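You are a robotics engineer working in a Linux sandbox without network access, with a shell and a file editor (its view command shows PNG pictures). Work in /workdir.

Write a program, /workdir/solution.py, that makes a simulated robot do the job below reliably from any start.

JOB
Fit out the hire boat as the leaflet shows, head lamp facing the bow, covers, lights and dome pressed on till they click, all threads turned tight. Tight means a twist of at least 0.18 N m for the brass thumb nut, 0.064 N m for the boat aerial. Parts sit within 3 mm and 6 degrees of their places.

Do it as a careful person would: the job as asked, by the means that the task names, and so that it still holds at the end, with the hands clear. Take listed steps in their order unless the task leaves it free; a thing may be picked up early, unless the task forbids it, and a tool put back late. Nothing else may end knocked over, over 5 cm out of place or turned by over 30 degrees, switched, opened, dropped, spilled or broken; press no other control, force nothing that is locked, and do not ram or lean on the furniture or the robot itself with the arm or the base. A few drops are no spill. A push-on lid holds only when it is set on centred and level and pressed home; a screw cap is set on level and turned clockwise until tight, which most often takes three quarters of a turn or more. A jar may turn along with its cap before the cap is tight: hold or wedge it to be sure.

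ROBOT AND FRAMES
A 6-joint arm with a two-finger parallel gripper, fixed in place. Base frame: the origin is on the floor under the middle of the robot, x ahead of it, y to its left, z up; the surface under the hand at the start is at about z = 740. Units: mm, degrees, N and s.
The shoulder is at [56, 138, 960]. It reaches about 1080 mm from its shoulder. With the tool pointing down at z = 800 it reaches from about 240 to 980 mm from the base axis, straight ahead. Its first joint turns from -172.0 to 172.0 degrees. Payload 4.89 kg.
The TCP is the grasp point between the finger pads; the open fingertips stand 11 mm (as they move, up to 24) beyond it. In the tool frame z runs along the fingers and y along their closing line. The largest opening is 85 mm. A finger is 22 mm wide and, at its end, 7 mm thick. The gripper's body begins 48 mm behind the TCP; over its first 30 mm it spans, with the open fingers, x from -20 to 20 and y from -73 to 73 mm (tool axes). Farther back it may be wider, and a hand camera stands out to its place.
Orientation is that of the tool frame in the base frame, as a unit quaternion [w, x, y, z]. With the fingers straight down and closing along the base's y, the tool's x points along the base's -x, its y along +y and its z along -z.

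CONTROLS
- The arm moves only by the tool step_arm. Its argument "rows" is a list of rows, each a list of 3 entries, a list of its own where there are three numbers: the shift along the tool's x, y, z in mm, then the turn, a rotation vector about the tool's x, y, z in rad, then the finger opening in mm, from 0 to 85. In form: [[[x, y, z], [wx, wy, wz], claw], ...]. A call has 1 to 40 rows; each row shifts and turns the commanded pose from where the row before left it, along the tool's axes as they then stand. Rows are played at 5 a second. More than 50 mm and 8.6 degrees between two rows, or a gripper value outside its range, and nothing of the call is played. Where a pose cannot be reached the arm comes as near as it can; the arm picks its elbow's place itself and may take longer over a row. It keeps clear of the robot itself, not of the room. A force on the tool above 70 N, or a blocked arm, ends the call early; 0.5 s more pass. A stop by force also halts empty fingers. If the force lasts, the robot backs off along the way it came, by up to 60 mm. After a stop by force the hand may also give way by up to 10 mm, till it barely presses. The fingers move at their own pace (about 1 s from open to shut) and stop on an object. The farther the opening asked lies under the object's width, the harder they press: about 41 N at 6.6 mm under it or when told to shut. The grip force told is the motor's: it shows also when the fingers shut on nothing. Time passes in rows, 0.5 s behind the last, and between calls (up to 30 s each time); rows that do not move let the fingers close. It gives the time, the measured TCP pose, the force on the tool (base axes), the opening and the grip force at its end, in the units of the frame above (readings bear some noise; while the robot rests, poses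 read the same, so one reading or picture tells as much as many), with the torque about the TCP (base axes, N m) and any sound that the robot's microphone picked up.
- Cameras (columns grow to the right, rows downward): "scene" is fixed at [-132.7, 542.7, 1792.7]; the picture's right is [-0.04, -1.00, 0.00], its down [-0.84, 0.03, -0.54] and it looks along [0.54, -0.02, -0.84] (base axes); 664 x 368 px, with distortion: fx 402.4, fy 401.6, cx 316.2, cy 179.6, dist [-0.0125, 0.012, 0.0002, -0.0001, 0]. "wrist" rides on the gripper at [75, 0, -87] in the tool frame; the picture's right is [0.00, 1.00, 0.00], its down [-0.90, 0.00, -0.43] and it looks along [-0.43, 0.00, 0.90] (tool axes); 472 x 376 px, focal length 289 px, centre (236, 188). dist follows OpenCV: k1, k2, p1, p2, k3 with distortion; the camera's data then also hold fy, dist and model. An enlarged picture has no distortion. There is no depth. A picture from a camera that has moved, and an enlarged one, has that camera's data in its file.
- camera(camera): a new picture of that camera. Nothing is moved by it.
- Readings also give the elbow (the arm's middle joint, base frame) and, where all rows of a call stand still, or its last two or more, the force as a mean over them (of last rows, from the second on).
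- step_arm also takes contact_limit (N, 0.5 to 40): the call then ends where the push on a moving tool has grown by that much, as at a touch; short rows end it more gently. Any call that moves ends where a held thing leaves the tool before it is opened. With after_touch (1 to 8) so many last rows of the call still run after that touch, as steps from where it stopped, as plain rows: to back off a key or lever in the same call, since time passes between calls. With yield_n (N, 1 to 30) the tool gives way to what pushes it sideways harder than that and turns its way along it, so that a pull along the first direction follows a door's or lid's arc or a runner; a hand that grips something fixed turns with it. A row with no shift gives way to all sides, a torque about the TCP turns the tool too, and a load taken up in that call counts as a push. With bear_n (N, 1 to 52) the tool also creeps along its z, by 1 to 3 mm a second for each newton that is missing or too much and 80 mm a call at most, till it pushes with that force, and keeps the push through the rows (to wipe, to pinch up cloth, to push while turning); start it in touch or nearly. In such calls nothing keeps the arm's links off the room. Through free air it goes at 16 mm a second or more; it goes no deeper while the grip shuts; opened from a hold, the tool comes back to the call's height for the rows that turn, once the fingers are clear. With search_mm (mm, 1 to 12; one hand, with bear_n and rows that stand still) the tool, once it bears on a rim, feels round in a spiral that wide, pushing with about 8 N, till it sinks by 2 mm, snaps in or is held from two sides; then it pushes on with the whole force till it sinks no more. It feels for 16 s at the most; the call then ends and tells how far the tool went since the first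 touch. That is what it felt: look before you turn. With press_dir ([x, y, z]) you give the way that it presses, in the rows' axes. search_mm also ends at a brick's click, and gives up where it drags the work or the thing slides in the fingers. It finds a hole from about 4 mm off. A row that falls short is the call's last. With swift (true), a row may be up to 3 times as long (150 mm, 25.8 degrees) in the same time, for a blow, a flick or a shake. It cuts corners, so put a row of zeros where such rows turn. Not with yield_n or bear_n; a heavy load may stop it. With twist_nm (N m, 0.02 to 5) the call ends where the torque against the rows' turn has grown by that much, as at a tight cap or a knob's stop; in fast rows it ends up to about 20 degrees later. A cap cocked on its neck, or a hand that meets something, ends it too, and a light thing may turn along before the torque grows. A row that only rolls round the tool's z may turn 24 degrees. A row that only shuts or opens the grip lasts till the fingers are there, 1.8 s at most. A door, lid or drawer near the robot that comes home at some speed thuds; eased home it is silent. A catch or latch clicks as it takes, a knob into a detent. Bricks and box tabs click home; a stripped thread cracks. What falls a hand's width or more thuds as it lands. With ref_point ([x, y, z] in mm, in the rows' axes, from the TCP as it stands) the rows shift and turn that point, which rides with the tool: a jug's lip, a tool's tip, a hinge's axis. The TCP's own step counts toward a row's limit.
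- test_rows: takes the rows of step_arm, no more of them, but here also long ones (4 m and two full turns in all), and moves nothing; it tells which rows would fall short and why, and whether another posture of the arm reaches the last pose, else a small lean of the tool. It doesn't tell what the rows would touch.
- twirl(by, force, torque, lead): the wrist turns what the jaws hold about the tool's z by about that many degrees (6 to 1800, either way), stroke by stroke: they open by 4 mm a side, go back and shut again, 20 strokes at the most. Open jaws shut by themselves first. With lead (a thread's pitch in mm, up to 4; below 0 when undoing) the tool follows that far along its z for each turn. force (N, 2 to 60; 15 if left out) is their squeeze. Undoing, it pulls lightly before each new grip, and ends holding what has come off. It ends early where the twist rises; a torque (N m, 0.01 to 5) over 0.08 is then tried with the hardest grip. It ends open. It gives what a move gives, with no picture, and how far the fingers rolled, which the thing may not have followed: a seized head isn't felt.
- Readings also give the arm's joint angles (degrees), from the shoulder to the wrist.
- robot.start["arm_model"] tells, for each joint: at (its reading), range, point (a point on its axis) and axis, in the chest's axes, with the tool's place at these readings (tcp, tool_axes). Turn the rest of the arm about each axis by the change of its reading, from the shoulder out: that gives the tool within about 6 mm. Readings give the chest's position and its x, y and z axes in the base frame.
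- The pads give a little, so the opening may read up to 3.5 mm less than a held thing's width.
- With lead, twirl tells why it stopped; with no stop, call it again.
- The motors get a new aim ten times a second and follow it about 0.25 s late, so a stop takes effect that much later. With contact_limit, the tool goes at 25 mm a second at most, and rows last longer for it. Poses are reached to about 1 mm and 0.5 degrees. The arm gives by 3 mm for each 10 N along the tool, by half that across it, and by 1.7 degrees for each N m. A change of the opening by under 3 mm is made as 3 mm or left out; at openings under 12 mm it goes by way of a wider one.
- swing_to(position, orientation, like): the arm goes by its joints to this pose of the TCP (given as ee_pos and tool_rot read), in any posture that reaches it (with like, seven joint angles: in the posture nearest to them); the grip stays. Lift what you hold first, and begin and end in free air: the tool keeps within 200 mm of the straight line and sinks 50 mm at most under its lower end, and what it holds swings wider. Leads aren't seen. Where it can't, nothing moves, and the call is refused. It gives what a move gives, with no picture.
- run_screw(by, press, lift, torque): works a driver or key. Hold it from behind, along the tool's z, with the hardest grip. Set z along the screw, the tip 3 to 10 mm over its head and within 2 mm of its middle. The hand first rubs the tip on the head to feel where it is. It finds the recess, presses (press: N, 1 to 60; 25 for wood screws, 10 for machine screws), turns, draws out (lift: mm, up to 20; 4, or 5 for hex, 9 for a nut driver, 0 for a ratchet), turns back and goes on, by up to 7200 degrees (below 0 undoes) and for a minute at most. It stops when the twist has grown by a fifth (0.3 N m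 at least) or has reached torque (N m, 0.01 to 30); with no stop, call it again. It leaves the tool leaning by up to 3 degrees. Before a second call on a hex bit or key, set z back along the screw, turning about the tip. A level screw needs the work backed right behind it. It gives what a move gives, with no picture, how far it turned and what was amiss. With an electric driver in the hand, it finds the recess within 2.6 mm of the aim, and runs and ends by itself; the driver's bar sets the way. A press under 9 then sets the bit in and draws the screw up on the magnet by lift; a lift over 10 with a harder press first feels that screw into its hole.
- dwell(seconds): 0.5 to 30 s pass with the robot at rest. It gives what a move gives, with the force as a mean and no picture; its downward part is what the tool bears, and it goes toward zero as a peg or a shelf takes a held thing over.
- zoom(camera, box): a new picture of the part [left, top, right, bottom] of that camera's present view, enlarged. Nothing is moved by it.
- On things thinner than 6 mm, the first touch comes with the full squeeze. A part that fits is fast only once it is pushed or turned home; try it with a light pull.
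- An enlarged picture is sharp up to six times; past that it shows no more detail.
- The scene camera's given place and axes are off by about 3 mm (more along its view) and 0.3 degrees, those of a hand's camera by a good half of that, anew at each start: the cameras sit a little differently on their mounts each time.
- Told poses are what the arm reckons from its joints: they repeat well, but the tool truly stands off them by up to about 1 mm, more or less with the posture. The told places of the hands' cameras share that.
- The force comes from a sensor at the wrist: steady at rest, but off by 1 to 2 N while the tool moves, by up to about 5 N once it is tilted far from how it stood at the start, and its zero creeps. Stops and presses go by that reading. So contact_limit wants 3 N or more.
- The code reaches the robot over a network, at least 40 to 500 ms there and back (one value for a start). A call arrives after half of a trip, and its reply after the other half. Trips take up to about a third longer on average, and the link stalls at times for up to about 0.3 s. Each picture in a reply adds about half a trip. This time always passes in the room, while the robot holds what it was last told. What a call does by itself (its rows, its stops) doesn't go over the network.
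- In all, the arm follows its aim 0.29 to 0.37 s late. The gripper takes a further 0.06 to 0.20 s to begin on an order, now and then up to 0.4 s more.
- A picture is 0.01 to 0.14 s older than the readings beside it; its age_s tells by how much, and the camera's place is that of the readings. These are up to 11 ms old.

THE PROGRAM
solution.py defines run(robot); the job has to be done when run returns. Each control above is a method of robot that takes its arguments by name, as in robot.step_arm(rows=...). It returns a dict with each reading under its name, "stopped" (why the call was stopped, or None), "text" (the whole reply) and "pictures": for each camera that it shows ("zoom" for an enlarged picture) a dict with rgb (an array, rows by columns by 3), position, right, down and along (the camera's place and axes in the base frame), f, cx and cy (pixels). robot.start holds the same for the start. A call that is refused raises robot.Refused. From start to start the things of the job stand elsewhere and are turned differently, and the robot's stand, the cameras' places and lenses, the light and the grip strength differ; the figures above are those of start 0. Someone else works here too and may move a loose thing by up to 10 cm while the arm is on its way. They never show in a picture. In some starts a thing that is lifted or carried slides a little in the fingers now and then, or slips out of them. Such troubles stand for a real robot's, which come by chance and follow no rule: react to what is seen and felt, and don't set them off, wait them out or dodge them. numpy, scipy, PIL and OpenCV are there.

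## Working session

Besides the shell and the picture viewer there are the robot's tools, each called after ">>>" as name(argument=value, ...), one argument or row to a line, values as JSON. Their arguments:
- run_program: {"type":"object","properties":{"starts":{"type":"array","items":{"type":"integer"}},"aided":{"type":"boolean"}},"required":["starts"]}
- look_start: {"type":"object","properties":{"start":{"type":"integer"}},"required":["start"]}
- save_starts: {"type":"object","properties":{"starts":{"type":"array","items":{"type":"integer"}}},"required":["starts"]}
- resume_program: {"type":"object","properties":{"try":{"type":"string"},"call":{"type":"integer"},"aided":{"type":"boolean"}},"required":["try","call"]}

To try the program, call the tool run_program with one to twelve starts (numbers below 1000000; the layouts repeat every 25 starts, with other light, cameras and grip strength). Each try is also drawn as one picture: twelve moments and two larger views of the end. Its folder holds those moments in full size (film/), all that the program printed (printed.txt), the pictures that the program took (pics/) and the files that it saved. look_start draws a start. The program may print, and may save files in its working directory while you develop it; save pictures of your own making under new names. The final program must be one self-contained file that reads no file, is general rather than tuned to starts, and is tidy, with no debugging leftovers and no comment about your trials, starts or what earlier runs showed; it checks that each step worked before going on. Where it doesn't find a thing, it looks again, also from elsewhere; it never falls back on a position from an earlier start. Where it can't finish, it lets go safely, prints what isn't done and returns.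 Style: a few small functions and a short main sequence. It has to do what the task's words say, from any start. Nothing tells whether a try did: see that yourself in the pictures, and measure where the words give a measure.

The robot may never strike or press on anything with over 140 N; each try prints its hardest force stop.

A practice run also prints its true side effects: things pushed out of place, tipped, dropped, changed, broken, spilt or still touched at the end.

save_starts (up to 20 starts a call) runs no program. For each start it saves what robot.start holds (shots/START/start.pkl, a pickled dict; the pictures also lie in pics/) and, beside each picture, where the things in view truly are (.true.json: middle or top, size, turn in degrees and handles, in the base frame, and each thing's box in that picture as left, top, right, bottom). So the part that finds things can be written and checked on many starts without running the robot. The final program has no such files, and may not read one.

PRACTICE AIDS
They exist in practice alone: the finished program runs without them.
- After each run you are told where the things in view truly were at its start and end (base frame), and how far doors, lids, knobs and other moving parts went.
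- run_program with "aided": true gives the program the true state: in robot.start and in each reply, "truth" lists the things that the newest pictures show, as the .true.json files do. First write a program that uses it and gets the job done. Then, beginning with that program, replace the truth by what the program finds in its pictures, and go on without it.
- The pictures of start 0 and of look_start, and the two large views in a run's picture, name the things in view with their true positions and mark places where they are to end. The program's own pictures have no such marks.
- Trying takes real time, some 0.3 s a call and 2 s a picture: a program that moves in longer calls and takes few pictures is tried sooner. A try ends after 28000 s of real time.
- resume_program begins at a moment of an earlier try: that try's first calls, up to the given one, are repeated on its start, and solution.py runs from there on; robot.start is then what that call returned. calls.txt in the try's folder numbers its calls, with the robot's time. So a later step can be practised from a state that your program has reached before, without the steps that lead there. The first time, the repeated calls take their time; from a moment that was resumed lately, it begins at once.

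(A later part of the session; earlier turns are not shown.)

```bash
cd /workdir; cat src/d_see.py src/e_arm.py
```

```text
# ---------------------------------------------------------------- pictures

PLAY = 2.0
HALO = np.array([step for step in itertools.product((-0.5, 0, 0.5), repeat=3) if any(step)])


class View:
    """One picture and the camera's pose; the hand's camera has the jaws in front of it, at that opening.

    Given a pose of the tool, it stands for a picture that is yet to be taken from there.
    """

    def __init__(self, picture, correction=np.eye(4), opening=None, tool=None):
        axes = np.array([picture[k] for k in ("right", "down", "along")]).T
        self.told = pose(Rotation.from_matrix(axes).as_matrix(), picture["position"]) if tool is None else tool @ CAMERA
        self.tool, self.camera = self.told @ inv(CAMERA), self.told @ correction
        self.eye = self.camera[:3, 3]
        self.focal, self.centre = picture["f"], np.array([picture["cx"], picture["cy"]]) - 0.5
        self.rgb = np.asarray(picture["rgb"], np.float32)
        self.size = np.array(self.rgb.shape[1::-1])
        self.smooth = cv2.GaussianBlur(np.sqrt(self.rgb + 10) * 20, (0, 0), 0.9)
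        self.screens = [] if opening is None else [(jaws(round(opening)), self.tool)]
        self.margin, self.colours = 0.7, {}

    def tints(self):
        """Each pixel's values as COLOURS bounds them, with the cast taken out by the bench's wood."""
        red, green, blue = np.log(cv2.GaussianBlur(self.rgb, (0, 0), 0.6) + 8).transpose(2, 0, 1)
        tints = np.dstack([red - green, blue - green, np.maximum(np.maximum(red, green), blue)])
        wood = within(tints[::4, ::4].reshape(-1, 3), (0.09, -0.48, 4.3), (0.35, -0.16, 9))
        if len(wood) > 500:
            tints[..., :2] -= np.median(wood[:, :2], 0) - np.float32((0.2, -0.3))
        return tints

    def colour(self, name):
        """For each pixel, how well it has that colour (0 to 1)."""
        if name not in self.colours:
            low, high = np.float32(COLOURS[name])
            margin = np.minimum(self.tints - low, high - self.tints) / np.float32((0.06, 0.08, 0.4))
            self.colours[name] = np.clip(margin.min(2) + 0.5, 0, 1)
        return self.colours[name]

    def lines(self):
        """For eight directions, how clear an edge runs that way at each pixel (0 to 1)."""
        dx, dy = (cv2.Sobel(self.smooth, cv2.CV_32F, *order, scale=0.25) for order in ((1, 0), (0, 1)))
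        xx, yy, xy = (dx * dx).sum(2), (dy * dy).sum(2), (dx * dy).sum(2)
        return [np.clip(((yy - xx) * math.cos(a) - 2 * xy * math.sin(a)) / (xx + yy + 200), 0, 1) ** 2
                for a in np.arange(8) * math.pi / 4]

    def index(self, pixels):
        """Row and column of the picture's nearest pixel, for each of them."""
        return tuple(np.clip(pixels[..., k] + 0.5, 0, self.size[k] - 1).astype(int) for k in (1, 0))

    def project(self, points):
        local = (np.asarray(points, float) - self.eye) @ self.camera[:3, :3]
        return local[..., :2] / np.maximum(local[..., 2:], 1) * self.focal + self.centre

    def on_plane(self, pixels, z):
        pixels = np.asarray(pixels, float)
        rays = np.concatenate([(pixels - self.centre) / self.focal, np.ones_like(pixels[..., :1])], -1) @ self.camera[:3, :3].T
        return self.eye + rays * (z - self.eye[2]) / np.minimum(rays[..., 2:], -1e-3)

    def shows(self, points, others):
        """Which of the points lie in the picture with nothing known in front of them."""
        pixels = self.project(points)
        seen = ((pixels > 3) & (pixels < self.size - 4)).all(1)
        for shape, T in [*self.screens, *others]:
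            if seen.any():
                back = inv(T)
                seen[seen] = ~shape.blocks(moved(back, points[seen]), moved(back, self.eye), self.margin)
        return seen

    def edges(self, shape, T, others, most=500):
        """The shape's visible edge points, their pixels, the normals there and the mm per pixel."""
        points, tangents = shape.edges_seen(moved(inv(T), self.eye))
        seen = np.flatnonzero(self.shows(moved(T, points), others))
        seen = seen[::len(seen) // most + 1]
        points, tangents = points[seen], tangents[seen]
        pixels = self.project(moved(T, points))
        along = self.project(moved(T, points + 0.1 * tangents)) - pixels
        normals = along[:, ::-1] * (-1, 1) / (norm(along, axis=1)[:, None] + 1e-9)
        return points, pixels, normals, (moved(T, points) - self.eye) @ self.camera[:3, 2] / self.focal

    def steps(self, pixels, normals, reach):
        """Offsets along the normals, and how clear a step in colour lies at each (0 to 1)."""
        offsets = np.arange(-math.ceil(reach) - 1.5, math.ceil(reach) + 1.6, 0.5)
        grid = (pixels[:, None] + normals[:, None] * offsets[:, None]).astype(np.float32)
        profile = cv2.remap(self.smooth, grid[..., 0], grid[..., 1], cv2.INTER_CUBIC, borderMode=cv2.BORDER_REPLICATE)
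        slope = ((profile[:, 4:] - profile[:, :-4]) ** 2).sum(2)
        peaks = slope[:, 1:-1] * ((slope[:, 1:-1] >= slope[:, 2:]) & (slope[:, 1:-1] > slope[:, :-2]))
        return offsets[3:-3], peaks / (peaks + 120)


def fit(shape, views, place, spread, reaches, others=()):
    """The parameters x with which place(x, view) lays the shape's edges on the pictures' edges.

    spread gives each parameter's uncertainty beforehand, reaches the search widths in mm.
    """
    x, prior = np.zeros(len(spread)), np.diag(1 / np.square(spread))
    for reach in reaches:
        found = []
        for view in views:
            points, pixels, normals, scale = view.edges(shape, place(x, view), others)
            if len(points) >= 8:
                slopes = [((view.project(moved(place(x + d, view), points)) - pixels) * normals).sum(1) / 0.01
                          for d in np.eye(len(x)) * 0.01]
                span = np.clip(reach / np.median(scale), 2.5, 45)
                found.append((np.array(slopes).T, span, *view.steps(pixels, normals, span)))
        step = np.zeros(len(x))
        for share in (0.55, 0.4, 0.3, 0.22) if found else ():
            stiffness, pull = prior.copy(), -prior @ x
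            for slopes, span, offsets, strength in found:
                width = max(span * share, 0.7)
                votes = strength * np.exp(-0.5 * ((offsets - (slopes @ step)[:, None]) / width) ** 2)
                weight = min(1, 80 / len(votes)) / width ** 2 / (votes.sum(1) + 0.3)
                stiffness += slopes.T @ (slopes * (weight * votes.sum(1))[:, None])
                pull += slopes.T @ (weight * (votes @ offsets))
            step = np.linalg.solve(stiffness, pull)
        x += step
    return x


def borne(shape, T, view, others=(), most=500, play=0):
    """For each of the shape's visible edge points, how well the picture bears it out (0 to 1).

    The picture may be shifted by up to play mm for it, since the arm's own errors differ from view to view.
    """
    _, pixels, normals, scale = view.edges(shape, T, others, most)
    if len(pixels) < 8:
        return np.zeros(1)
    width, play = max(1.2, 0.6 / np.median(scale)), play / np.median(scale)
    offsets, strength = view.steps(pixels, normals, width + play + 0.5)
    strength = cv2.dilate(strength, np.ones((1, 2 * int(2 * width) + 1)))
    shifts = np.vstack([(0, 0), *(ring(0, 0, play * k / 3, 0, 6 * k)[:, :2] for k in (1, 2, 3))])
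    scores = strength[np.arange(len(pixels)), np.round(2 * (shifts @ normals.T - offsets[0])).astype(int)]
    return scores[scores.sum(1).argmax()]


def support(shape, T, view, others=(), play=0):
    return borne(shape, T, view, others, 500, play).mean()


def spill(kind, T, view):
    """How much of the thing's main colour lies in a band just outside its outline (0 to 1)."""
    covered = np.zeros(view.size[::-1], np.uint8)
    for solid in kind.bulk.solids:
        cv2.fillConvexPoly(covered, cv2.convexHull(view.project(moved(T, solid.corners)).round().astype(np.int32)), 1)
    width = max(2, round(max(1.5, kind.shape.radius / 40) * view.focal / norm(moved(T, kind.shape.middle) - view.eye)))
    near, far = (cv2.dilate(covered, np.ones((2 * n + 1,) * 2)) for n in (width // 2, 2 * width))
    return cv2.mean(view.colour(kind.colour), far - near)[0]


def tinted(kind, T, view, others):
    """For each skin point, how squarely it faces the camera, whether it shows, and how well its colour agrees."""
    points = moved(T, kind.skin)
    rays, pixels = view.eye - points, view.index(view.project(points))
    facing = np.maximum((rays * (kind.normals @ T[:3, :3].T)).sum(1) / norm(rays, axis=1), 0)
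    return facing, view.shows(points, others), sum(view.colour(name)[pixels] * (kind.paint == name) for name in set(kind.paint))


def likeness(kind, T, views, others=()):
    """How well the pictures show such a thing at that pose (0 to 1), and the best share of it in view."""
    total = weights = best = 0
    for view in views:
        facing, shown, agreement = tinted(kind, T, view, others)
        share = facing ** 2 @ shown / (facing @ facing)
        if share > 0.15:
            colours = np.average(agreement, weights=facing ** 2 * shown)
            total += share ** 2 * support(kind.shape, T, view, others, PLAY) * colours * (1 - spill(kind, T, view))
            weights, best = weights + share ** 2, max(best, share)
    return total / max(weights, 0.3), best


def evidence(kind, T, views, others):
    """How much more of the edges and colours speaks for that pose than against it."""
    total = 0
    for view in views:
        facing, shown, agreement = tinted(kind, T, view, others)
        total += (borne(kind.shape, T, view, others, 5000, PLAY) - 0.4).sum()
        total += (facing * shown * (kind.paint != "any")) @ (agreement - 0.5) * kind.patch / 10
    return total


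def uncovered(view, z, others):
    """The pixels in which nothing known hides the plane at height z."""
    pixels = np.stack(np.meshgrid(*(np.arange(1.5, n, 4) for n in view.size)), -1)
    seen = view.shows(view.on_plane(pixels.reshape(-1, 2), z), others).reshape(pixels.shape[:2])
    return cv2.resize(seen.astype(np.float32), view.size, interpolation=cv2.INTER_NEAREST)


def hint(kind, T, spots, view, free, lines):
    """For the thing at pose T moved to each of the spots, how well edges, colours and surround agree."""
    def sample(points):
        pixels = view.project(spots[:, None] + points)
        return pixels, view.index(pixels), free[view.index(pixels)] * ((pixels > 0) & (pixels < view.size)).all(2)

    def mean(values, seen):
        return (values * seen).mean(1) / (0.7 * seen.mean(1) + 0.3)
    rim, tangents = kind.shape.edges_seen(moved(inv(T), (0, 0, 5000)))
    pixels, index, seen = sample(moved(T, rim[::len(rim) // 40 + 1]))
    way = tangents[::len(rim) // 40 + 1] @ T[:3, :3].T @ view.camera[:3, :3]
    way = way[:, :2] - (pixels - view.centre) / view.focal * way[:, 2:]
    edges = mean(lines[(np.round(np.arctan2(way[..., 1], way[..., 0]) * 8 / np.pi).astype(int) % 8, *index)], seen)
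    upper = np.flatnonzero((kind.paint != "any") & ((kind.normals @ T[2, :3] > 0.3) | (kind.paint == kind.colour)))
    upper = upper[::len(upper) // 30 + 1]
    _, index, seen = sample(moved(T, kind.skin[upper]))
    colours = mean(sum(view.colour(name)[index] * (kind.paint[upper] == name) for name in set(kind.paint)), seen)
    halo = moved(T, kind.shape.middle + (kind.shape.high - kind.shape.low + 20) * HALO)
    _, index, seen = sample(halo[abs(halo[:, 2] - moved(T, kind.shape.middle)[2]) < 1])
    return edges * colours * np.minimum(3 - 3 * mean(view.colour(kind.colour)[index], seen), 1)


def guesses(kind, rest, view, area, size, free, count):
    """Poses in the area (a frame on the plane it rests on) that colours and edges hint at, best first."""
    width, length = sorted(np.ptp(moved(rest, kind.shape.corners)[:, :2], axis=0))
    step = max(2.5, length / 40)
    spots = moved(area, np.stack(np.meshgrid(*(np.arange(-n / 2, n / 2, step) for n in size), [0]), -1).reshape(-1, 3))
    pixel = (view.on_plane(view.centre, area[2, 3]) - view.eye) @ view.camera[:3, 2] / view.focal
    nearby = cv2.blur(view.colour(kind.colour) * free, (max(3, round(width / pixel)),) * 2)
    pixels = view.project(spots + moved(rest, kind.skin[kind.paint == kind.colour].mean(0)))
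    spots = spots[((pixels > 0) & (pixels < view.size)).all(1) & (nearby[view.index(pixels)] > 0.14)]
    if not len(spots):
        return []
    lines = np.array([cv2.dilate(line, np.ones((max(2, round(step / pixel)),) * 2)) for line in view.lines])
    yaws = np.arange(0, max(kind.period if rest[2, 2] > 0.9 else 360, 1), math.degrees(2.4 * step / length))
    scores = np.array([hint(kind, turn("z", yaw) @ rest, spots, view, free, lines) for yaw in yaws])
    best, found = scores.max(0), []
    while len(found) < count and best.max() > 0.06:
        k = best.argmax()
        found.append(shift(*spots[k]) @ turn("z", yaws[scores[:, k].argmax()]) @ rest)
        best[norm(spots - spots[k], axis=1) < max(15, 0.5 * width)] = 0
    return found


def settle(kind, T, views, others=(), reaches=(8, 5, 3)):
    """The pose, slid and turned on the plane that the thing rests on, that fits the pictures best."""
    centre = moved(T, kind.shape.middle)
    round_ = kind.period == 0 and abs(T[2, 2]) > 0.9

    def place(x, _=None):
        return shift(x[0], x[1], 0) @ about(centre, turn("z", 0 if round_ else x[2])) @ T
    return place(fit(kind.shape, views, place, (20, 20, 30), reaches, others))


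def match(kind, T, views, others, bias=0):
    """The likeness and pose of the thing settled near T, or turned end for end where that is better by the bias."""
    centre, reach = moved(T, kind.shape.middle), max(5, kind.shape.radius / 10)
    ways = (0, 180) if kind.period == 360 or abs(T[2, 2]) < 0.9 else (0,)
    poses = [settle(kind, about(centre, turn("z", way)) @ T, views, others, reach * np.array((1.3, 1, 0.7, 0.4)))
             for way in ways]
    return max(((likeness(kind, T, views, others)[0] - bias * k, T) for k, T in enumerate(poses)), key=lambda match: match[0])


def propped(kind, flats, views, others):
    """The best of the poses in which the thing lies flat, or one that leans where that fits the pictures clearly better."""
    def fitted(start):
        def place(x, _=None):
            return start @ about(kind.shape.middle, nudge(x))
        return place(fit(kind.shape, views, place, (6, 6, 6, 15, 15, 15 if kind.period else 0.01), (8, 6, 4, 3, 2), others))

    def best(poses):
        return max(((evidence(kind, T, views, others), T) for T in poses), key=lambda pair: pair[0])
    least, flat = best(flats)
    if likeness(kind, flat, views, others)[0] > 0.6:
        return flat
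    tilts = [about(kind.shape.middle, turn(axis, angle)) for axis in ("xyz" if kind.period else "xy") for angle in (-20, 20)]
    score, leaning = best(fitted(T @ tilt) for T in flats for tilt in (np.eye(4), *tilts))
    return leaning if score > least + 0.25 * abs(least) else flat


def lie_of(kind, views, area, others):
    """The pose in which a fallen thing lies near the middle of the area, told from close pictures of it."""
    def best(poses):
        reaches = max(5, kind.shape.radius / 10) * np.array((1.2, 0.7, 0.4))
        return max((settle(kind, T, views, others, reaches) for T in poses), key=lambda T: evidence(kind, T, views, others), default=None)
    found = []
    for view in views:
        free = uncovered(view, area[2, 3] + 2, others)
        for rest in kind.landings():
            found += [T for T in guesses(kind, rest, view, area, (kind.shape.radius + 60,) * 2, free, 1)
                      if not any(abs(between(T, other)).max() < 6 for other in found)]
    if not found:
        return None
    first = best(found)
    middle = shift(*moved(first, kind.shape.middle)[:2], area[2, 3])
    bearing = heading(first[:2, np.argmax(norm(first[:2, :3], axis=0))])
    ways = [(rest, (0,) if kind.period == 0 and abs(rest[2, 2]) > 0.9 else (0, 90, 180, 270)) for rest in kind.landings()]
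    turned = [best([middle @ turn("z", bearing + yaw) @ rest for yaw in yaws]) for rest, yaws in ways]
    return propped(kind, [first, *turned], views, others)
# ---------------------------------------------------------------- moving

class Trouble(Exception):
    """A step did not work out; it may be tried again."""


class Arm:
    """The robot's calls, with its latest readings."""

    def __init__(self, robot):
        self.robot, self.opening, self.correction, self.clicked = robot, 85, np.eye(4), False
        self.held = self.hold = self.in_hand = None
        self.note(robot.start)
        self.lens = robot.camera(camera="wrist")["pictures"]["wrist"]

    def note(self, reply):
        """Take in a reply's readings; returns why the call was stopped, or None."""
        self.tool = pose(Rotation.from_quat(reply["tool_rot"], scalar_first=True).as_matrix(), reply["ee_pos"])
        self.joints, self.width, self.moving = np.delete(reply["joint angles"], 2), reply["gripper_width"], True
        self.clicked |= bool(re.search("heard:.*(snap|click)", reply.get("text", "")))
        if self.held and ("left the tool" in (reply.get("stopped") or "") or self.width < 0.45 * self.hold.width):
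            self.held.last_seen, self.held = np.r_[self.tool[:2, 3], BENCH + 10], None
            raise Trouble("it slipped out of the fingers")
        return reply.get("stopped")

    def load(self):
        return [(self.held.shape, self.in_hand)] if self.held else []

    def follow(self, poses, pace=48, **options):
        """Go through the poses, by pace mm a row at the most; returns why the arm was stopped, or None."""
        rows, last = [], self.tool
        for target in poses:
            d = between(last, target)
            count = max(1, math.ceil(max(norm(d[:3]) / pace, norm(d[3:]) / 8.4)))
            for k in range(count):
                step = between(nudge(d * k / count), nudge(d * (k + 1) / count))
                rows.append([step[:3].tolist(), np.radians(step[3:]).tolist(), float(self.opening)])
            last = target
        stops = (self.note(self.robot.step_arm(rows=rows[k:k + 40], **options)) for k in range(0, len(rows), 40))
        return next(filter(None, stops), None)

    def grip(self, opening):
        self.opening = float(np.clip(opening, 0, 85))
        self.follow([self.tool] * 2)

    def bear(self, force, **options):
        """Push straight down with that force."""
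        self.follow([self.tool] * 5, bear_n=force, press_dir=(-self.tool[2, :3]).tolist(), **options)

    def rest(self):
        if self.moving:
            self.note(self.robot.dwell(seconds=0.5))
        self.moving = False

    def look(self, at=None, size=0):
        """A wrist picture, enlarged around a ball of that radius at that point if one is given."""
        self.rest()
        if at is not None:
            lens = self.lens
            full = np.array(np.shape(lens["rgb"])[1::-1])
            local = moved(inv(self.tool @ CAMERA @ self.correction), at)
            half = full / 2 * np.clip(size * lens["f"] / max(local[2], 1) / (full.min() / 2), 1 / 6, 1)
            if half[0] < 0.4 * full[0]:
                centre = np.clip(local[:2] / local[2] * lens["f"] + (lens["cx"], lens["cy"]), half, full - half)
                reply = self.robot.zoom(camera="wrist", box=np.r_[centre - half, centre + half].round().astype(int).tolist())
                return View(reply["pictures"]["zoom"], self.correction, self.width)
        return View(self.robot.camera(camera="wrist")["pictures"]["wrist"], self.correction, self.width)


def clearance(world, q, opening, load=(), ignore=()):
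    """How far arm, hand and load stay from the bench and all known things at the joint angles."""
    forearm, wrist, tool = arm_frames(q)
    bodies = [(hand(round(opening)), tool), (WRIST, wrist), (FOREARM, forearm)]
    nearest = min((bottom(*body) - BENCH) * weight for body, weight in zip(bodies, (2, 1, 1)))
    bodies += [(shape, tool @ T) for shape, T in load]
    return min([nearest, FAR] + [gap(*body, *thing) for body in bodies for thing in world.bodies(ignore)])


def joint_path(stops):
    """Joint angles from stop to stop, each a row's length or less from the one before."""
    path = []
    for a, b in zip(stops, stops[1:]):
        tools = [arm_frames(a + (b - a) * s)[2] for s in np.linspace(0, 1, 9)]
        steps = [between(A, B) for A, B in zip(tools, tools[1:])]
        count = math.ceil(8 * max(max(norm(d[:3]) / 45, norm(d[3:]) / 8) for d in steps) - 0.01)
        path += [a + (b - a) * (k + 1) / count for k in range(count)]
    return path


def ascent(q, bodies, height):
    """Joint angles from q straight up till the bodies on the tool are above the height, drawn in as reach needs."""
    tool, stops = arm_frames(q)[2], [q]
    rise = height - min(bottom(shape, tool @ T) for shape, T in bodies)
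    inward = np.array([60, 0]) - tool[:2, 3]
    for z in np.linspace(0, rise, math.ceil(max(rise, 0) / 43) + 1)[1:]:
        options = (joints_for(shift(*inward * share, z) @ tool, 3) for share in np.arange(0, 0.5, 0.02))
        stops += itertools.islice((option for option in options if option is not None), 1)
    return stops


def route(arm, world, goal):
    """Joint angles of a free way to the goal that passes over the things on the bench, or None."""
    def room(q):
        return min(clearance(world, q, opening, load) for opening in openings)

    def free(q, needed):
        """Whether there is the room needed; close to the ends, as much as there is at them will do."""
        place = arm_frames(q)[2][:2, 3]
        return room(q) > min(needed, *(slack - 2 + max(0, norm(place - end) - 30) / 5 for slack, end in ends))
    start, load, openings = arm.joints, arm.load(), {round(arm.width), round(arm.width if arm.held else arm.opening)}
    bodies = [*((hand(opening), np.eye(4)) for opening in openings), *load]
    ends = [(room(q), arm_frames(q)[2][:2, 3]) for q in (start, goal)]
    near = norm(arm_frames(goal)[2][:3, 3] - arm.tool[:3, 3]) < 70
    for needed, height in itertools.product((16, 5), (0,) * bool(near) + (185, 260, 340)):
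        path = joint_path(ascent(start, bodies, BENCH + height) + ascent(goal, bodies, BENCH + height)[::-1])
        if all(free(q, needed) for a, b in zip([start] + path, path) for q in ((a + b) / 2, b)):
            return path
    return None


def travel(arm, world, tool):
    goal = joints_for(tool, 2)
    path = None if goal is None else route(arm, world, goal)
    if path is None:
        raise Trouble("no free way")
    if arm.follow([arm_frames(q)[2] for q in path], pace=25 if arm.held else 48) or abs(between(arm.tool, tool)).max() > 5:
        raise Trouble("stopped on the way")


def go_look(arm, world, target, distance, lean=0, side=None):
    """Bring the camera to see the target from about that distance, lean from the vertical and bearing."""
    costs, tools = [], []
    for tilt, bearing, scale in itertools.product(range(0, 61, 12), range(0, 360, 15), (1, 0.8)):
        camera = shift(*target) @ turn("z", bearing) @ turn("x", 180 + tilt) @ shift(0, 0, -distance * scale) @ turn("x", -8)
        tool, off = camera @ inv(CAMERA), 0 if side is None else abs(wrap(bearing - side))
        q = joints_for(tool)
        if q is not None and off < 50 and tool[2, 3] > target[2] + 90:
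            costs.append(abs(tilt - lean) + off / 3 + 0.06 * abs(q - arm.joints).max() + 60 * (1 - scale))
            tools.append(tool)
    eyes = np.reshape([(tool @ CAMERA)[:3, 3] for tool in tools], (-1, 3))
    hidden = np.any([shape.blocks(moved(inv(T), eyes), moved(inv(T), target)) for shape, T in world.bodies()], 0)
    for k in np.argsort(costs + 100 * hidden):
        q = joints_for(tools[k])
        if clearance(world, q, arm.width, arm.load()) > 20 and route(arm, world, q):
            return travel(arm, world, tools[k])
    raise Trouble("no place to look from")
```

```bash
cd /workdir; cat src/f_world.py src/g_plan.py
```

```text
# ---------------------------------------------------------------- finding things

STAND = Shape([lathe(60, 0, (120, 700), (120, 1000), sides=12)], spacing=12)
WALL = Shape([box(0, 30, 1600, 60, 0, 700)], spacing=30)


class Thing:
    """A part: loose at a pose (None while that isn't known), or mounted at a seat in the hull's frame.

    It is vouched for when a close look found it just where a glance had missed it.
    """

    def __init__(self, kind):
        self.kind, self.shape = kind, kind.bulk
        self.pose = self.seat = self.last_seen = None
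        self.vouched, self.failed_grips = False, []

    def lose(self):
        if self.pose is not None:
            self.pose, self.last_seen = None, moved(self.pose, self.shape.middle)


class World:
    """Where everything on the bench is believed to be."""

    def __init__(self):
        self.hull = self.card = self.area = None
        self.things, self.ground, self.vain_searches = [Thing(step.kind) for step in STEPS], [], 0

    def loose(self):
        return [thing for thing in self.things if thing.pose is not None]

    def missing(self):
        return [thing for thing in self.things if thing.pose is None and thing.seat is None]

    def has_room(self, kind, T):
        return all(gap(kind.shape, T, *body) > -4 for body in self.bodies([BOAT, CARD]))

    def bodies(self, ignore=(), hull=None):
        """Shape and pose of all that is known, with the mounted parts on the hull at its own pose or at the given one."""
        bodies, hull = [(STAND, np.eye(4))], self.hull if hull is None else hull
        if hull is not None and BOAT not in ignore:
            bodies.append((HULL, hull))
        if self.card is not None and CARD not in ignore:
            behind = moved(inv(self.area) @ self.card, (0, 215, 0))[1]
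            bodies += [(LEAFLET, self.card), (WALL, self.area @ shift(0, behind, 0))]
        return bodies + [(thing.shape, thing.pose if thing.seat is None else hull @ thing.seat) for thing in self.things
                         if thing not in ignore and (thing.pose is not None or thing.seat is not None)]


def level(T, z):
    return shift(*T[:2, 3], z) @ turn("z", heading(T[:, 0]))


def large_things(kind, views, area, size, others, least):
    """The poses, best first, at which one of the pictures shows such a thing clearly."""
    matches = [match(kind, T, [view], others) for view in views
               for T in guesses(kind, np.eye(4), view, area, size, uncovered(view, area[2, 3] + 1, others), 6)]
    return [T for score, T in sorted(matches, key=lambda match: -match[0]) if score > least]


def overviews(arm):
    """Pictures of the whole bench: from the scene camera, then from both with the arm swung about at its height."""
    start = arm.joints
    for swing in (0, -30, 30, -60, 60):
        arm.follow([arm_frames(q)[2] for q in joint_path([arm.joints, start + (swing, 0, 0, 0, 0, 0)])])
        yield [arm.look(), View(arm.robot.camera(camera="scene")["pictures"]["scene"])]


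def find_boat(arm, world):
    """Find the hull, and the leaflet that faces the robot from behind it; the bench's frame has y that way."""
    for views in overviews(arm):
        for hull in large_things(BOAT, views, shift(0, 0, BENCH + DECK), (2200, 2200), (), 0.45)[:1]:
            world.hull, world.area = hull, level(hull, BENCH) @ turn("z", 180 * (hull[:2, 1] @ hull[:2, 3] < 0))
            for card in large_things(CARD, views, world.area @ shift(0, 240, 0), (1400, 400), world.bodies(), 0.27):
                if card[:3, 1] @ world.area[:3, 1] > 0.5:
                    world.card = card
                    return
    raise Trouble("the hull or the leaflet can't be seen")


def calibrate(arm, world):
    """Learn how the hand's camera sits, from the hull seen under three rolls of the wrist."""
    above = shift(*world.hull[:3, 3] + (0, 0, 185)) @ turn("z", heading(world.hull[:, 3])) @ DOWN
    q, views = joints_for(above), []
    if q is None:
        raise Trouble("the hull is out of reach")
    for q[5] in (-120, 0, 120):
        travel(arm, world, arm_frames(q)[2])
        views.append(arm.look())
    hull = settle(BOAT, world.hull, views, (), (25, 15, 10))
    x = fit(HULL_TOP, views, lambda x, view: view.camera @ inv(nudge(x[6:])) @ inv(view.camera) @ hull @ nudge(x[:6]),
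            (10, 10, 0.7, 0.2, 0.2, 3, 2, 2, 3, 0.3, 0.3, 0.3), (8, 5, 3, 2))
    world.hull, arm.correction = hull @ nudge(x[:6]), nudge(x[6:])


def candidates(world, views, things, fallen):
    """Kinds and poses of what may be the things in the pictures, the likeliest first."""
    others, matches = world.bodies(), []
    planes = [(world.area, (1440, 800))] + [(level(world.hull, BENCH + DECK), (450, 210))] * fallen
    for view, (area, size) in itertools.product(views, planes if things else ()):
        free = uncovered(view, area[2, 3] + 2, others)
        for kind, count in collections.Counter(thing.kind for thing in things).items():
            for rest in kind.landings() if fallen else [kind.resting(kind.rest)]:
                for T in guesses(kind, rest, view, area, size, free, count + 2):
                    score, T = match(kind, T, [view], others)
                    if score > 0.22:
                        matches.append((*(match(kind, T, views, others) if len(views) > 1 else (score, T)), kind))
    return [(kind, T) for _, T, kind in sorted(matches, key=lambda match: -match[0])]


def spot(world, views):
    """Give poses to those of the missing things that the pictures show at rest as they were laid out."""
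    missing = world.missing()
    for kind, T in candidates(world, views, missing, False):
        thing = next((thing for thing in world.missing() if thing.kind is kind), None)
        if thing and world.has_room(kind, T) and likeness(kind, T, views, world.bodies())[0] > 0.33:
            thing.pose = T
            world.ground.append(moved(T, kind.shape.corners)[:, :2])
    if 0 < len(world.missing()) < len(missing):
        spot(world, views)


def review(world, view):
    """Give up the poses of the things that the picture should show and doesn't."""
    for thing in world.loose():
        score, share = likeness(thing.kind, thing.pose, [view], world.bodies([thing]))
        if share > 0.6 and score < 0.17 and not thing.vouched:
            thing.lose()


def look_at(arm, world, target, distance, lean=0, side=None, size=None):
    """A picture of that place, or none where the camera can't get to see it."""
    try:
        go_look(arm, world, target, distance, lean, side)
    except Trouble:
        return []
    return [arm.look(target, size) if size else arm.look()]


def survey(arm, world):
    places = ((0, 190), (400, 130), (400, -130), (0, -190), (-400, -130), (-400, 130))
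    views = [view for u, v in places for view in look_at(arm, world, moved(world.area, (u, v, 10)), 480)]
    world.card = settle(CARD, world.card, views, world.bodies([CARD]), (25, 15, 8, 4))
    spot(world, views)


def check_hull(arm, world):
    """Look at the whole hull from above, since it slides when it is pushed."""
    def fitted(offset, yaw):
        start = shift(*offset) @ level(world.hull, BENCH + DECK) @ turn("z", yaw)
        T = settle(BOAT, start, [view], world.bodies([BOAT], start), (12, 8, 5, 3))
        return support(HULL_TOP, T, view, world.bodies([BOAT], T)), T
    for view in look_at(arm, world, world.hull[:3, 3], 420):
        for radii, yaws, least in (((0, 14), (0,), 0.65), (range(0, 120, 17), (-8, 0, 8), 0.5)):
            offsets = np.vstack([ring(0, 0, radius, 0, 1 + radius // 3) for radius in radii])
            score, T = max(itertools.starmap(fitted, itertools.product(offsets, yaws)), key=lambda match: match[0])
            if score > least:
                world.hull = T
                break


def examine(arm, world, thing, guess):
    """Tell from close pictures all round whether and how a missing thing lies at about that pose."""
    kind, radius, middle = thing.kind, thing.shape.radius, moved(guess, thing.shape.middle)
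    views = [view for side in (0, 90, 180, 270)
             for view in look_at(arm, world, middle, max(260, 2.4 * radius), 44, side, 1.2 * radius + 25)]
    T = lie_of(kind, views, shift(*middle[:2], bottom(kind.shape, guess)), world.bodies())
    if T is not None and world.has_room(kind, T) and likeness(kind, T, views, world.bodies())[0] > 0.3:
        thing.vouched = thing.last_seen is not None and norm(moved(T, thing.shape.middle) - thing.last_seen) < 4
        thing.pose = T
        world.ground.append(moved(T, thing.shape.middle)[:2])


def search(arm, world, kinds):
    """Look for things that have just gone missing and for those of the kinds: near at first, then everywhere."""
    def wanted():
        return [thing for thing in world.missing() if thing.last_seen is not None or thing.kind in kinds]
    places = [(thing.last_seen, distance, lean) for distance, lean in ((400, 0), (320, 30))
              for thing in wanted() if thing.last_seen is not None]
    places += [(moved(world.hull, (x, 0, 15 - DECK)), 330, 56, heading(world.hull[:, 0]) + side)
               for x, side in ((190, 55), (190, 125), (-220, -90))]
    slope = (24, 135 * world.vain_searches) if world.vain_searches else ()
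    places += [(moved(world.area, (u, v, 10)), 400, *slope) for v, sign in ((-190, 1), (190, -1), (0, 1))
               for u in np.linspace(-520, 520, 5) * sign]
    examined = collections.defaultdict(list)
    for view in (view for place in places if wanted() for view in look_at(arm, world, *place)):
        review(world, view)
        for kind, T in candidates(world, [view], wanted(), True):
            thing, middle = next((thing for thing in wanted() if thing.kind is kind), None), moved(T, kind.shape.middle)
            if thing and world.has_room(kind, T) and all(norm(middle - other) > 15 for other in examined[kind]):
                examined[kind].append(middle)
                examine(arm, world, thing, T)
    world.vain_searches += bool(wanted())
    for thing in world.missing():
        thing.last_seen = None
# ---------------------------------------------------------------- choosing grips

STAND_OFF = 100
MOST_LEAN = 62

# tool is the hand's pose in the thing's frame once the pads lie flat on it, entry its pose before they close.
Grip = collections.namedtuple("Grip", "cost tool entry width skew")


def lean(tool):
    return math.degrees(math.acos(np.clip(-tool[2, 2], -1, 1)))


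def slant(tool):
    """The cost of holding the hand at that lean."""
    return lean(tool) / 3 + lean(tool) ** 2 / 100


def workable(kind, T, grip):
    """Whether, with the thing resting at T, the fingers come from above, close along a fairly level line and clear the ground."""
    tool = T @ grip.tool
    return lean(tool) < MOST_LEAN and abs(tool[2, 1]) < 0.5 and bottom(hand(round(grip.width)), tool) > bottom(kind.shape, T) + 0.8


@functools.lru_cache(None)
def all_grips(kind):
    """Lists of grips that differ only in where on the pads the hold comes to lie."""
    found = []
    for rank, (frame, width) in enumerate(kind.holds):
        for flip, tilt, depth in itertools.product((0, 180), range(-180, 180, 15), (13, 10, 7, 4, 0)):
            centred = turn("z", flip) @ frame @ turn("y", tilt) @ DOWN @ shift(0, 0, depth - fingertip(width))
            tools = {offset: centred @ shift(offset, 0, 0) for offset in (0, -7, 7)}
            found.append([Grip(13 - depth + abs(offset) + 2 * rank, tool, tool, width, 0) for offset, tool in tools.items()])
    return found


def grips(kind, *rests):
    """The ways to hold such a thing that work in each of those resting poses."""
    firsts = (next((grip for grip in alike if all(workable(kind, T, grip) for T in rests)), None) for alike in all_grips(kind))
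    return list(filter(None, firsts))


def forward_grips(kind, T):
    """Rotations that bring a thing resting at T nearer to upright, each with the grips that serve for it."""
    if T[2, 2] > 0.9:
        return [(np.eye(4), [grip for grip in grips(kind, T) if lean(grip.tool) < (1 if kind in (NUT, AERIAL) else 16)])]
    sides = [TOPPLED[0] @ turn("z", bearing) for bearing in range(0, 360, 90 if kind.period else 180)]
    rests = map(kind.resting, [np.eye(4)] if T[2, 2] > -0.5 else filter(kind.steady, sides))
    return [(rest, grips(kind, T, rest)) for rest in sorted(rests, key=lambda rest: moved(rest, kind.shape.middle)[2])]


def entries(kind, T, choices, most_skew=0):
    """The grips from all sides of a round thing, or with the hand so far off square that the thing has to give way."""
    if not kind.period and abs(T[2, 2]) > 0.9:
        return [grip._replace(entry=turn("z", spin) @ grip.tool) for grip in choices for spin in range(0, 180, 15)]
    return [grip._replace(cost=grip.cost + abs(skew) / 2, skew=skew, entry=inv(T) @ about(pads, turn("z", skew)) @ T @ grip.tool)
            for grip in choices for pads in [moved(T @ grip.tool, (0, 0, fingertip(grip.width) - 6))]
            for skew in range(-most_skew, most_skew + 1, 15)]


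def span(kind, grip):
    """The opening at which the pads first touch the thing."""
    if grip.width < 5 or not grip.skew:
        return grip.width + 0.4 * abs(grip.skew)
    points = moved(inv(grip.entry), np.r_[kind.shape.sparse, kind.skin])
    return 2 * abs(within(points, (-13, -60, -60), (13, 60, fingertip(grip.width) + 2))[:, 1]).max(initial=grip.width / 2)


def crowding(world, tools, opening, load=(), ignore=()):
    """A cost that grows as the robot comes near things at these tool poses, endless where it can't be there."""
    nearest = FAR
    for tool in tools:
        q = joints_for(tool)
        nearest = -FAR if q is None else min(nearest, clearance(world, q, opening, load, ignore))
        if nearest < 1.5:
            return math.inf
    return max(0, 5 - nearest) ** 2 + max(0, 10 - nearest) / 5


def cheapest(options, extra):
    """Of (cost, option) pairs the one that costs least with its extra cost added."""
    best = math.inf, None
    for cost, option in sorted(options, key=lambda pair: pair[0]):
        if cost + 2 >= best[0]:
            break
        cost += extra(option)
        if cost < best[0]:
            best = cost, option
    return best


def backed(tool, *distances):
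    return [tool @ shift(0, 0, -distance) for distance in distances]


def lifted(tool, *heights):
    return [shift(0, 0, height) @ tool for height in heights]


def released(width):
    return min(85, max(width + 8, 14))


def placing(world, thing, in_hand, width, targets, hover):
    """The cost and the best of the (cost, pose) targets for setting down a thing that is held so."""
    def extra(target):
        tool = target @ inv(in_hand)
        cost = crowding(world, backed(tool, 0, 20, 50, 80), released(width), ignore=[thing])
        if cost < math.inf:
            cost = max(cost, crowding(world, [tool], width, ignore=[thing]),
                       crowding(world, lifted(tool, hover), width, [(thing.shape, in_hand)], [thing]))
        return cost
    options = []
    for cost, target in targets:
        q = joints_for(target @ inv(in_hand)) if lean(target @ inv(in_hand)) < MOST_LEAN else None
        if q is not None:
            options.append((cost + slant(target @ inv(in_hand)) / 2 + abs(q[5]) / 60, target))
    return cheapest(options, extra)


def drawing_out(world, thing, tool):
    """The level shift toward the wrist after which the hull no longer juts over the thing, or None."""
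    for length in (0, 30, 50, 70, 90, 120):
        way = -length * tool[:3, 2] * (1, 1, 0)
        room = min(gap(thing.shape, T, HULL, world.hull) for T in lifted(shift(*way) @ thing.pose, 0, 25, 50))
        if room > (3 if length else -1.5) or bottom(thing.shape, thing.pose) > BENCH + 20:
            return way
    return None


def opening_for(world, thing, grip):
    """The cost and the opening with which the hand can come in for that grip."""
    tool = thing.pose @ grip.entry
    way = drawing_out(world, thing, tool)
    closed = math.inf if way is None else crowding(world, [tool, *lifted(shift(*way) @ tool, 20)], grip.width, ignore=[thing])
    options = [(cost, min(85, max(14, span(thing.kind, grip) + play)))
               for cost, play in ((0, 20), (2, 12), (4, 7)) if closed < math.inf]
    return cheapest(options, lambda opening: max(closed, crowding(world, backed(tool, 0, 20, 50, STAND_OFF), opening)))


def choose_grip(arm, world, thing, choices, targets, hover):
    """The best of the grips by which the thing can be taken and set down at one of the targets, or None."""
    options, placings = [], {}
    for grip in choices:
        q = joints_for(thing.pose @ grip.entry)
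        if q is not None:
            failures = sum(abs(grip.entry - entry)[:3, :3].max() < 0.2 for entry in thing.failed_grips)
            options.append((grip.cost + slant(thing.pose @ grip.entry) + abs(q[5] - arm.joints[5]) / 50 + 6 * failures, grip))

    def extra(grip):
        key = grip.tool.tobytes()
        cost = opening_for(world, thing, grip)[0] if placings.get(key, 0) < math.inf else math.inf
        if cost < math.inf and key not in placings:
            placings[key] = placing(world, thing, inv(grip.tool), grip.width, targets, hover)[0]
        return cost + placings.get(key, 0)
    return cheapest(options, extra)[1]


def seats(world, step):
    """The poses in which the step's part may be mounted."""
    return [(0, world.hull @ shift(*step.seat) @ turn("z", yaw)) for yaw in range(0, 360, step.kind.period or 15)]


def handiness(world, thing, rest):
    """A test of whether the thing, resting so at some pose, has room and can be taken by a grip that leads on."""
    useful = [grip for _, choices in forward_grips(thing.kind, rest) for grip in choices
              if rest[2, 2] < 0.9 or lean(grip.tool) < 5 and grip.width == thing.kind.holds[0][1]
              if gap(hand(round(released(grip.width))), grip.tool, thing.shape, np.eye(4)) > 1.5]
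    distinct = {(grip.tool[:3, :3].round(2) + 0).tobytes(): grip for grip in sorted(useful, key=lambda grip: -grip.cost)}
    samples = entries(thing.kind, rest, distinct.values())
    samples = samples[::len(samples) // 24 + 1]

    def handy(T):
        return min(gap(thing.shape, T, *body) for body in world.bodies([thing])) > 14 and any(
            crowding(world, backed(T @ grip.entry, 4, 40, STAND_OFF), min(85, grip.width + 24), ignore=[thing]) < 2 for grip in samples)
    return handy


def on_bench(world, places):
    """Those of the places that lie among the places where things are known to have stood."""
    outlines = [moved(T, shape.corners)[:, :2] for shape, T in ((HULL, world.hull), (LEAFLET, world.card))]
    ground = ConvexHull(np.vstack([*outlines, *world.ground])).equations
    return places[(places[:, :2] @ ground[:, :2].T + ground[:, 2]).max(1) < -5]


def stretch(place):
    """The cost of a place that lies far out in the arm's reach."""
    return max(0, norm(place[:2] - (60, 0)) - 680) / 10


def parking(world, thing, near, rotation):
    """Handy (cost, pose) targets on the bench near that point."""
    def remoteness(place):
        return norm(place[:2] - near[:2]) / 30 + stretch(place)
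    rest, targets = thing.kind.resting(pose(rotation[:3, :3])), []
    handy, round_ = handiness(world, thing, rest), thing.kind.period == 0 and abs(rest[2, 2]) > 0.9
    grid = np.array([(x, y, 0) for x in range(-680, 681, 40) for y in range(-680, 681, 40)])
    for place in sorted(on_bench(world, np.r_[near[:2], BENCH] + grid), key=remoteness):
        if len(targets) < 60 and min(shape.distance(moved(inv(T), [place + (0, 0, 30)])) for shape, T in world.bodies([thing])) >= FAR:
            poses = [shift(*place) @ turn("z", yaw) @ rest for yaw in range(0, 360, 30)]
            targets += [(remoteness(place), T) for T in (poses * bool(handy(poses[0])) if round_ else filter(handy, poses))]
    return targets


def dragging(world, thing):
    """The closed hand's pose on the thing's top and the shift that draws it to where it has more room, or None."""
    def room(way):
        return min(gap(thing.shape, shift(*way) @ thing.pose, *body) for body in world.bodies([thing]))

    def best_tool(way):
        return cheapest(tools, lambda tool: crowding(world, backed(shift(*way) @ tool, 0, 55), 0, ignore=[thing]))

    def extra(way):
        if any(room(way * share) < min(room(0 * way), 3) - 1.5 for share in np.linspace(0.1, 1, 10)):
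            return math.inf
        return FAR - room(way) + 30 * (not handy(shift(*way) @ thing.pose)) + best_tool(way)[0]
    handy, middle, skin = handiness(world, thing, thing.pose), moved(thing.pose, thing.shape.middle), moved(thing.pose, thing.kind.skin)
    crest = skin[skin[:, 2] > skin[norm(skin[:, :2] - middle[:2], axis=1) < 25, 2].max() - 1]
    top = crest[np.argsort(norm(crest - middle, axis=1))[:8]].mean(0)
    tools = [shift(*top) @ turn("z", bearing) @ turn("y", tilt) @ DOWN @ shift(11 * np.sign(tilt), 0, -fingertip(0))
             for bearing in range(0, 360, 15) for tilt in range(-45, 61, 15)]
    tools = [(slant(tool) + crowding(world, backed(tool, 0, 30, STAND_OFF), 0, ignore=[thing]), tool) for tool in tools]
    places = np.vstack([ring(*middle[:2], length, middle[2], 18) for length in (20, 35, 50, 75, 110)])
    way = cheapest([(norm(place - middle) / 10 + 2 * stretch(place), place - middle) for place in on_bench(world, places)], extra)[1]
    return None if way is None else (best_tool(way)[1], way)


def plan(arm, world, step):
    """A part for the step, a grip (None if there is none), and the rotation to park it with (None to mount it)."""
    kind, things = step.kind, [thing for thing in world.loose() if thing.kind is step.kind]
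    if not things:
        raise Trouble("it can't be found")
    moves = [(thing, entries(kind, thing.pose, choices), None if thing.pose[2, 2] > 0.9 else rotation)
             for thing in sorted(things, key=lambda thing: -round(thing.pose[2, 2]))
             for rotation, choices in forward_grips(kind, thing.pose)]
    moves += [(thing, entries(kind, thing.pose, grips(kind, thing.pose), 90 if kind.shape.radius < 25 else 30), thing.pose)
              for thing in things]
    for thing, choices, rotation in moves:
        if rotation is None:
            grip = choose_grip(arm, world, thing, choices, seats(world, step), step.entry + 25)
        else:
            grip = choices and choose_grip(arm, world, thing, choices, parking(world, thing, thing.pose[:3, 3], rotation), 30)
        if grip:
            return thing, grip, rotation
    return things[0], None, None
```

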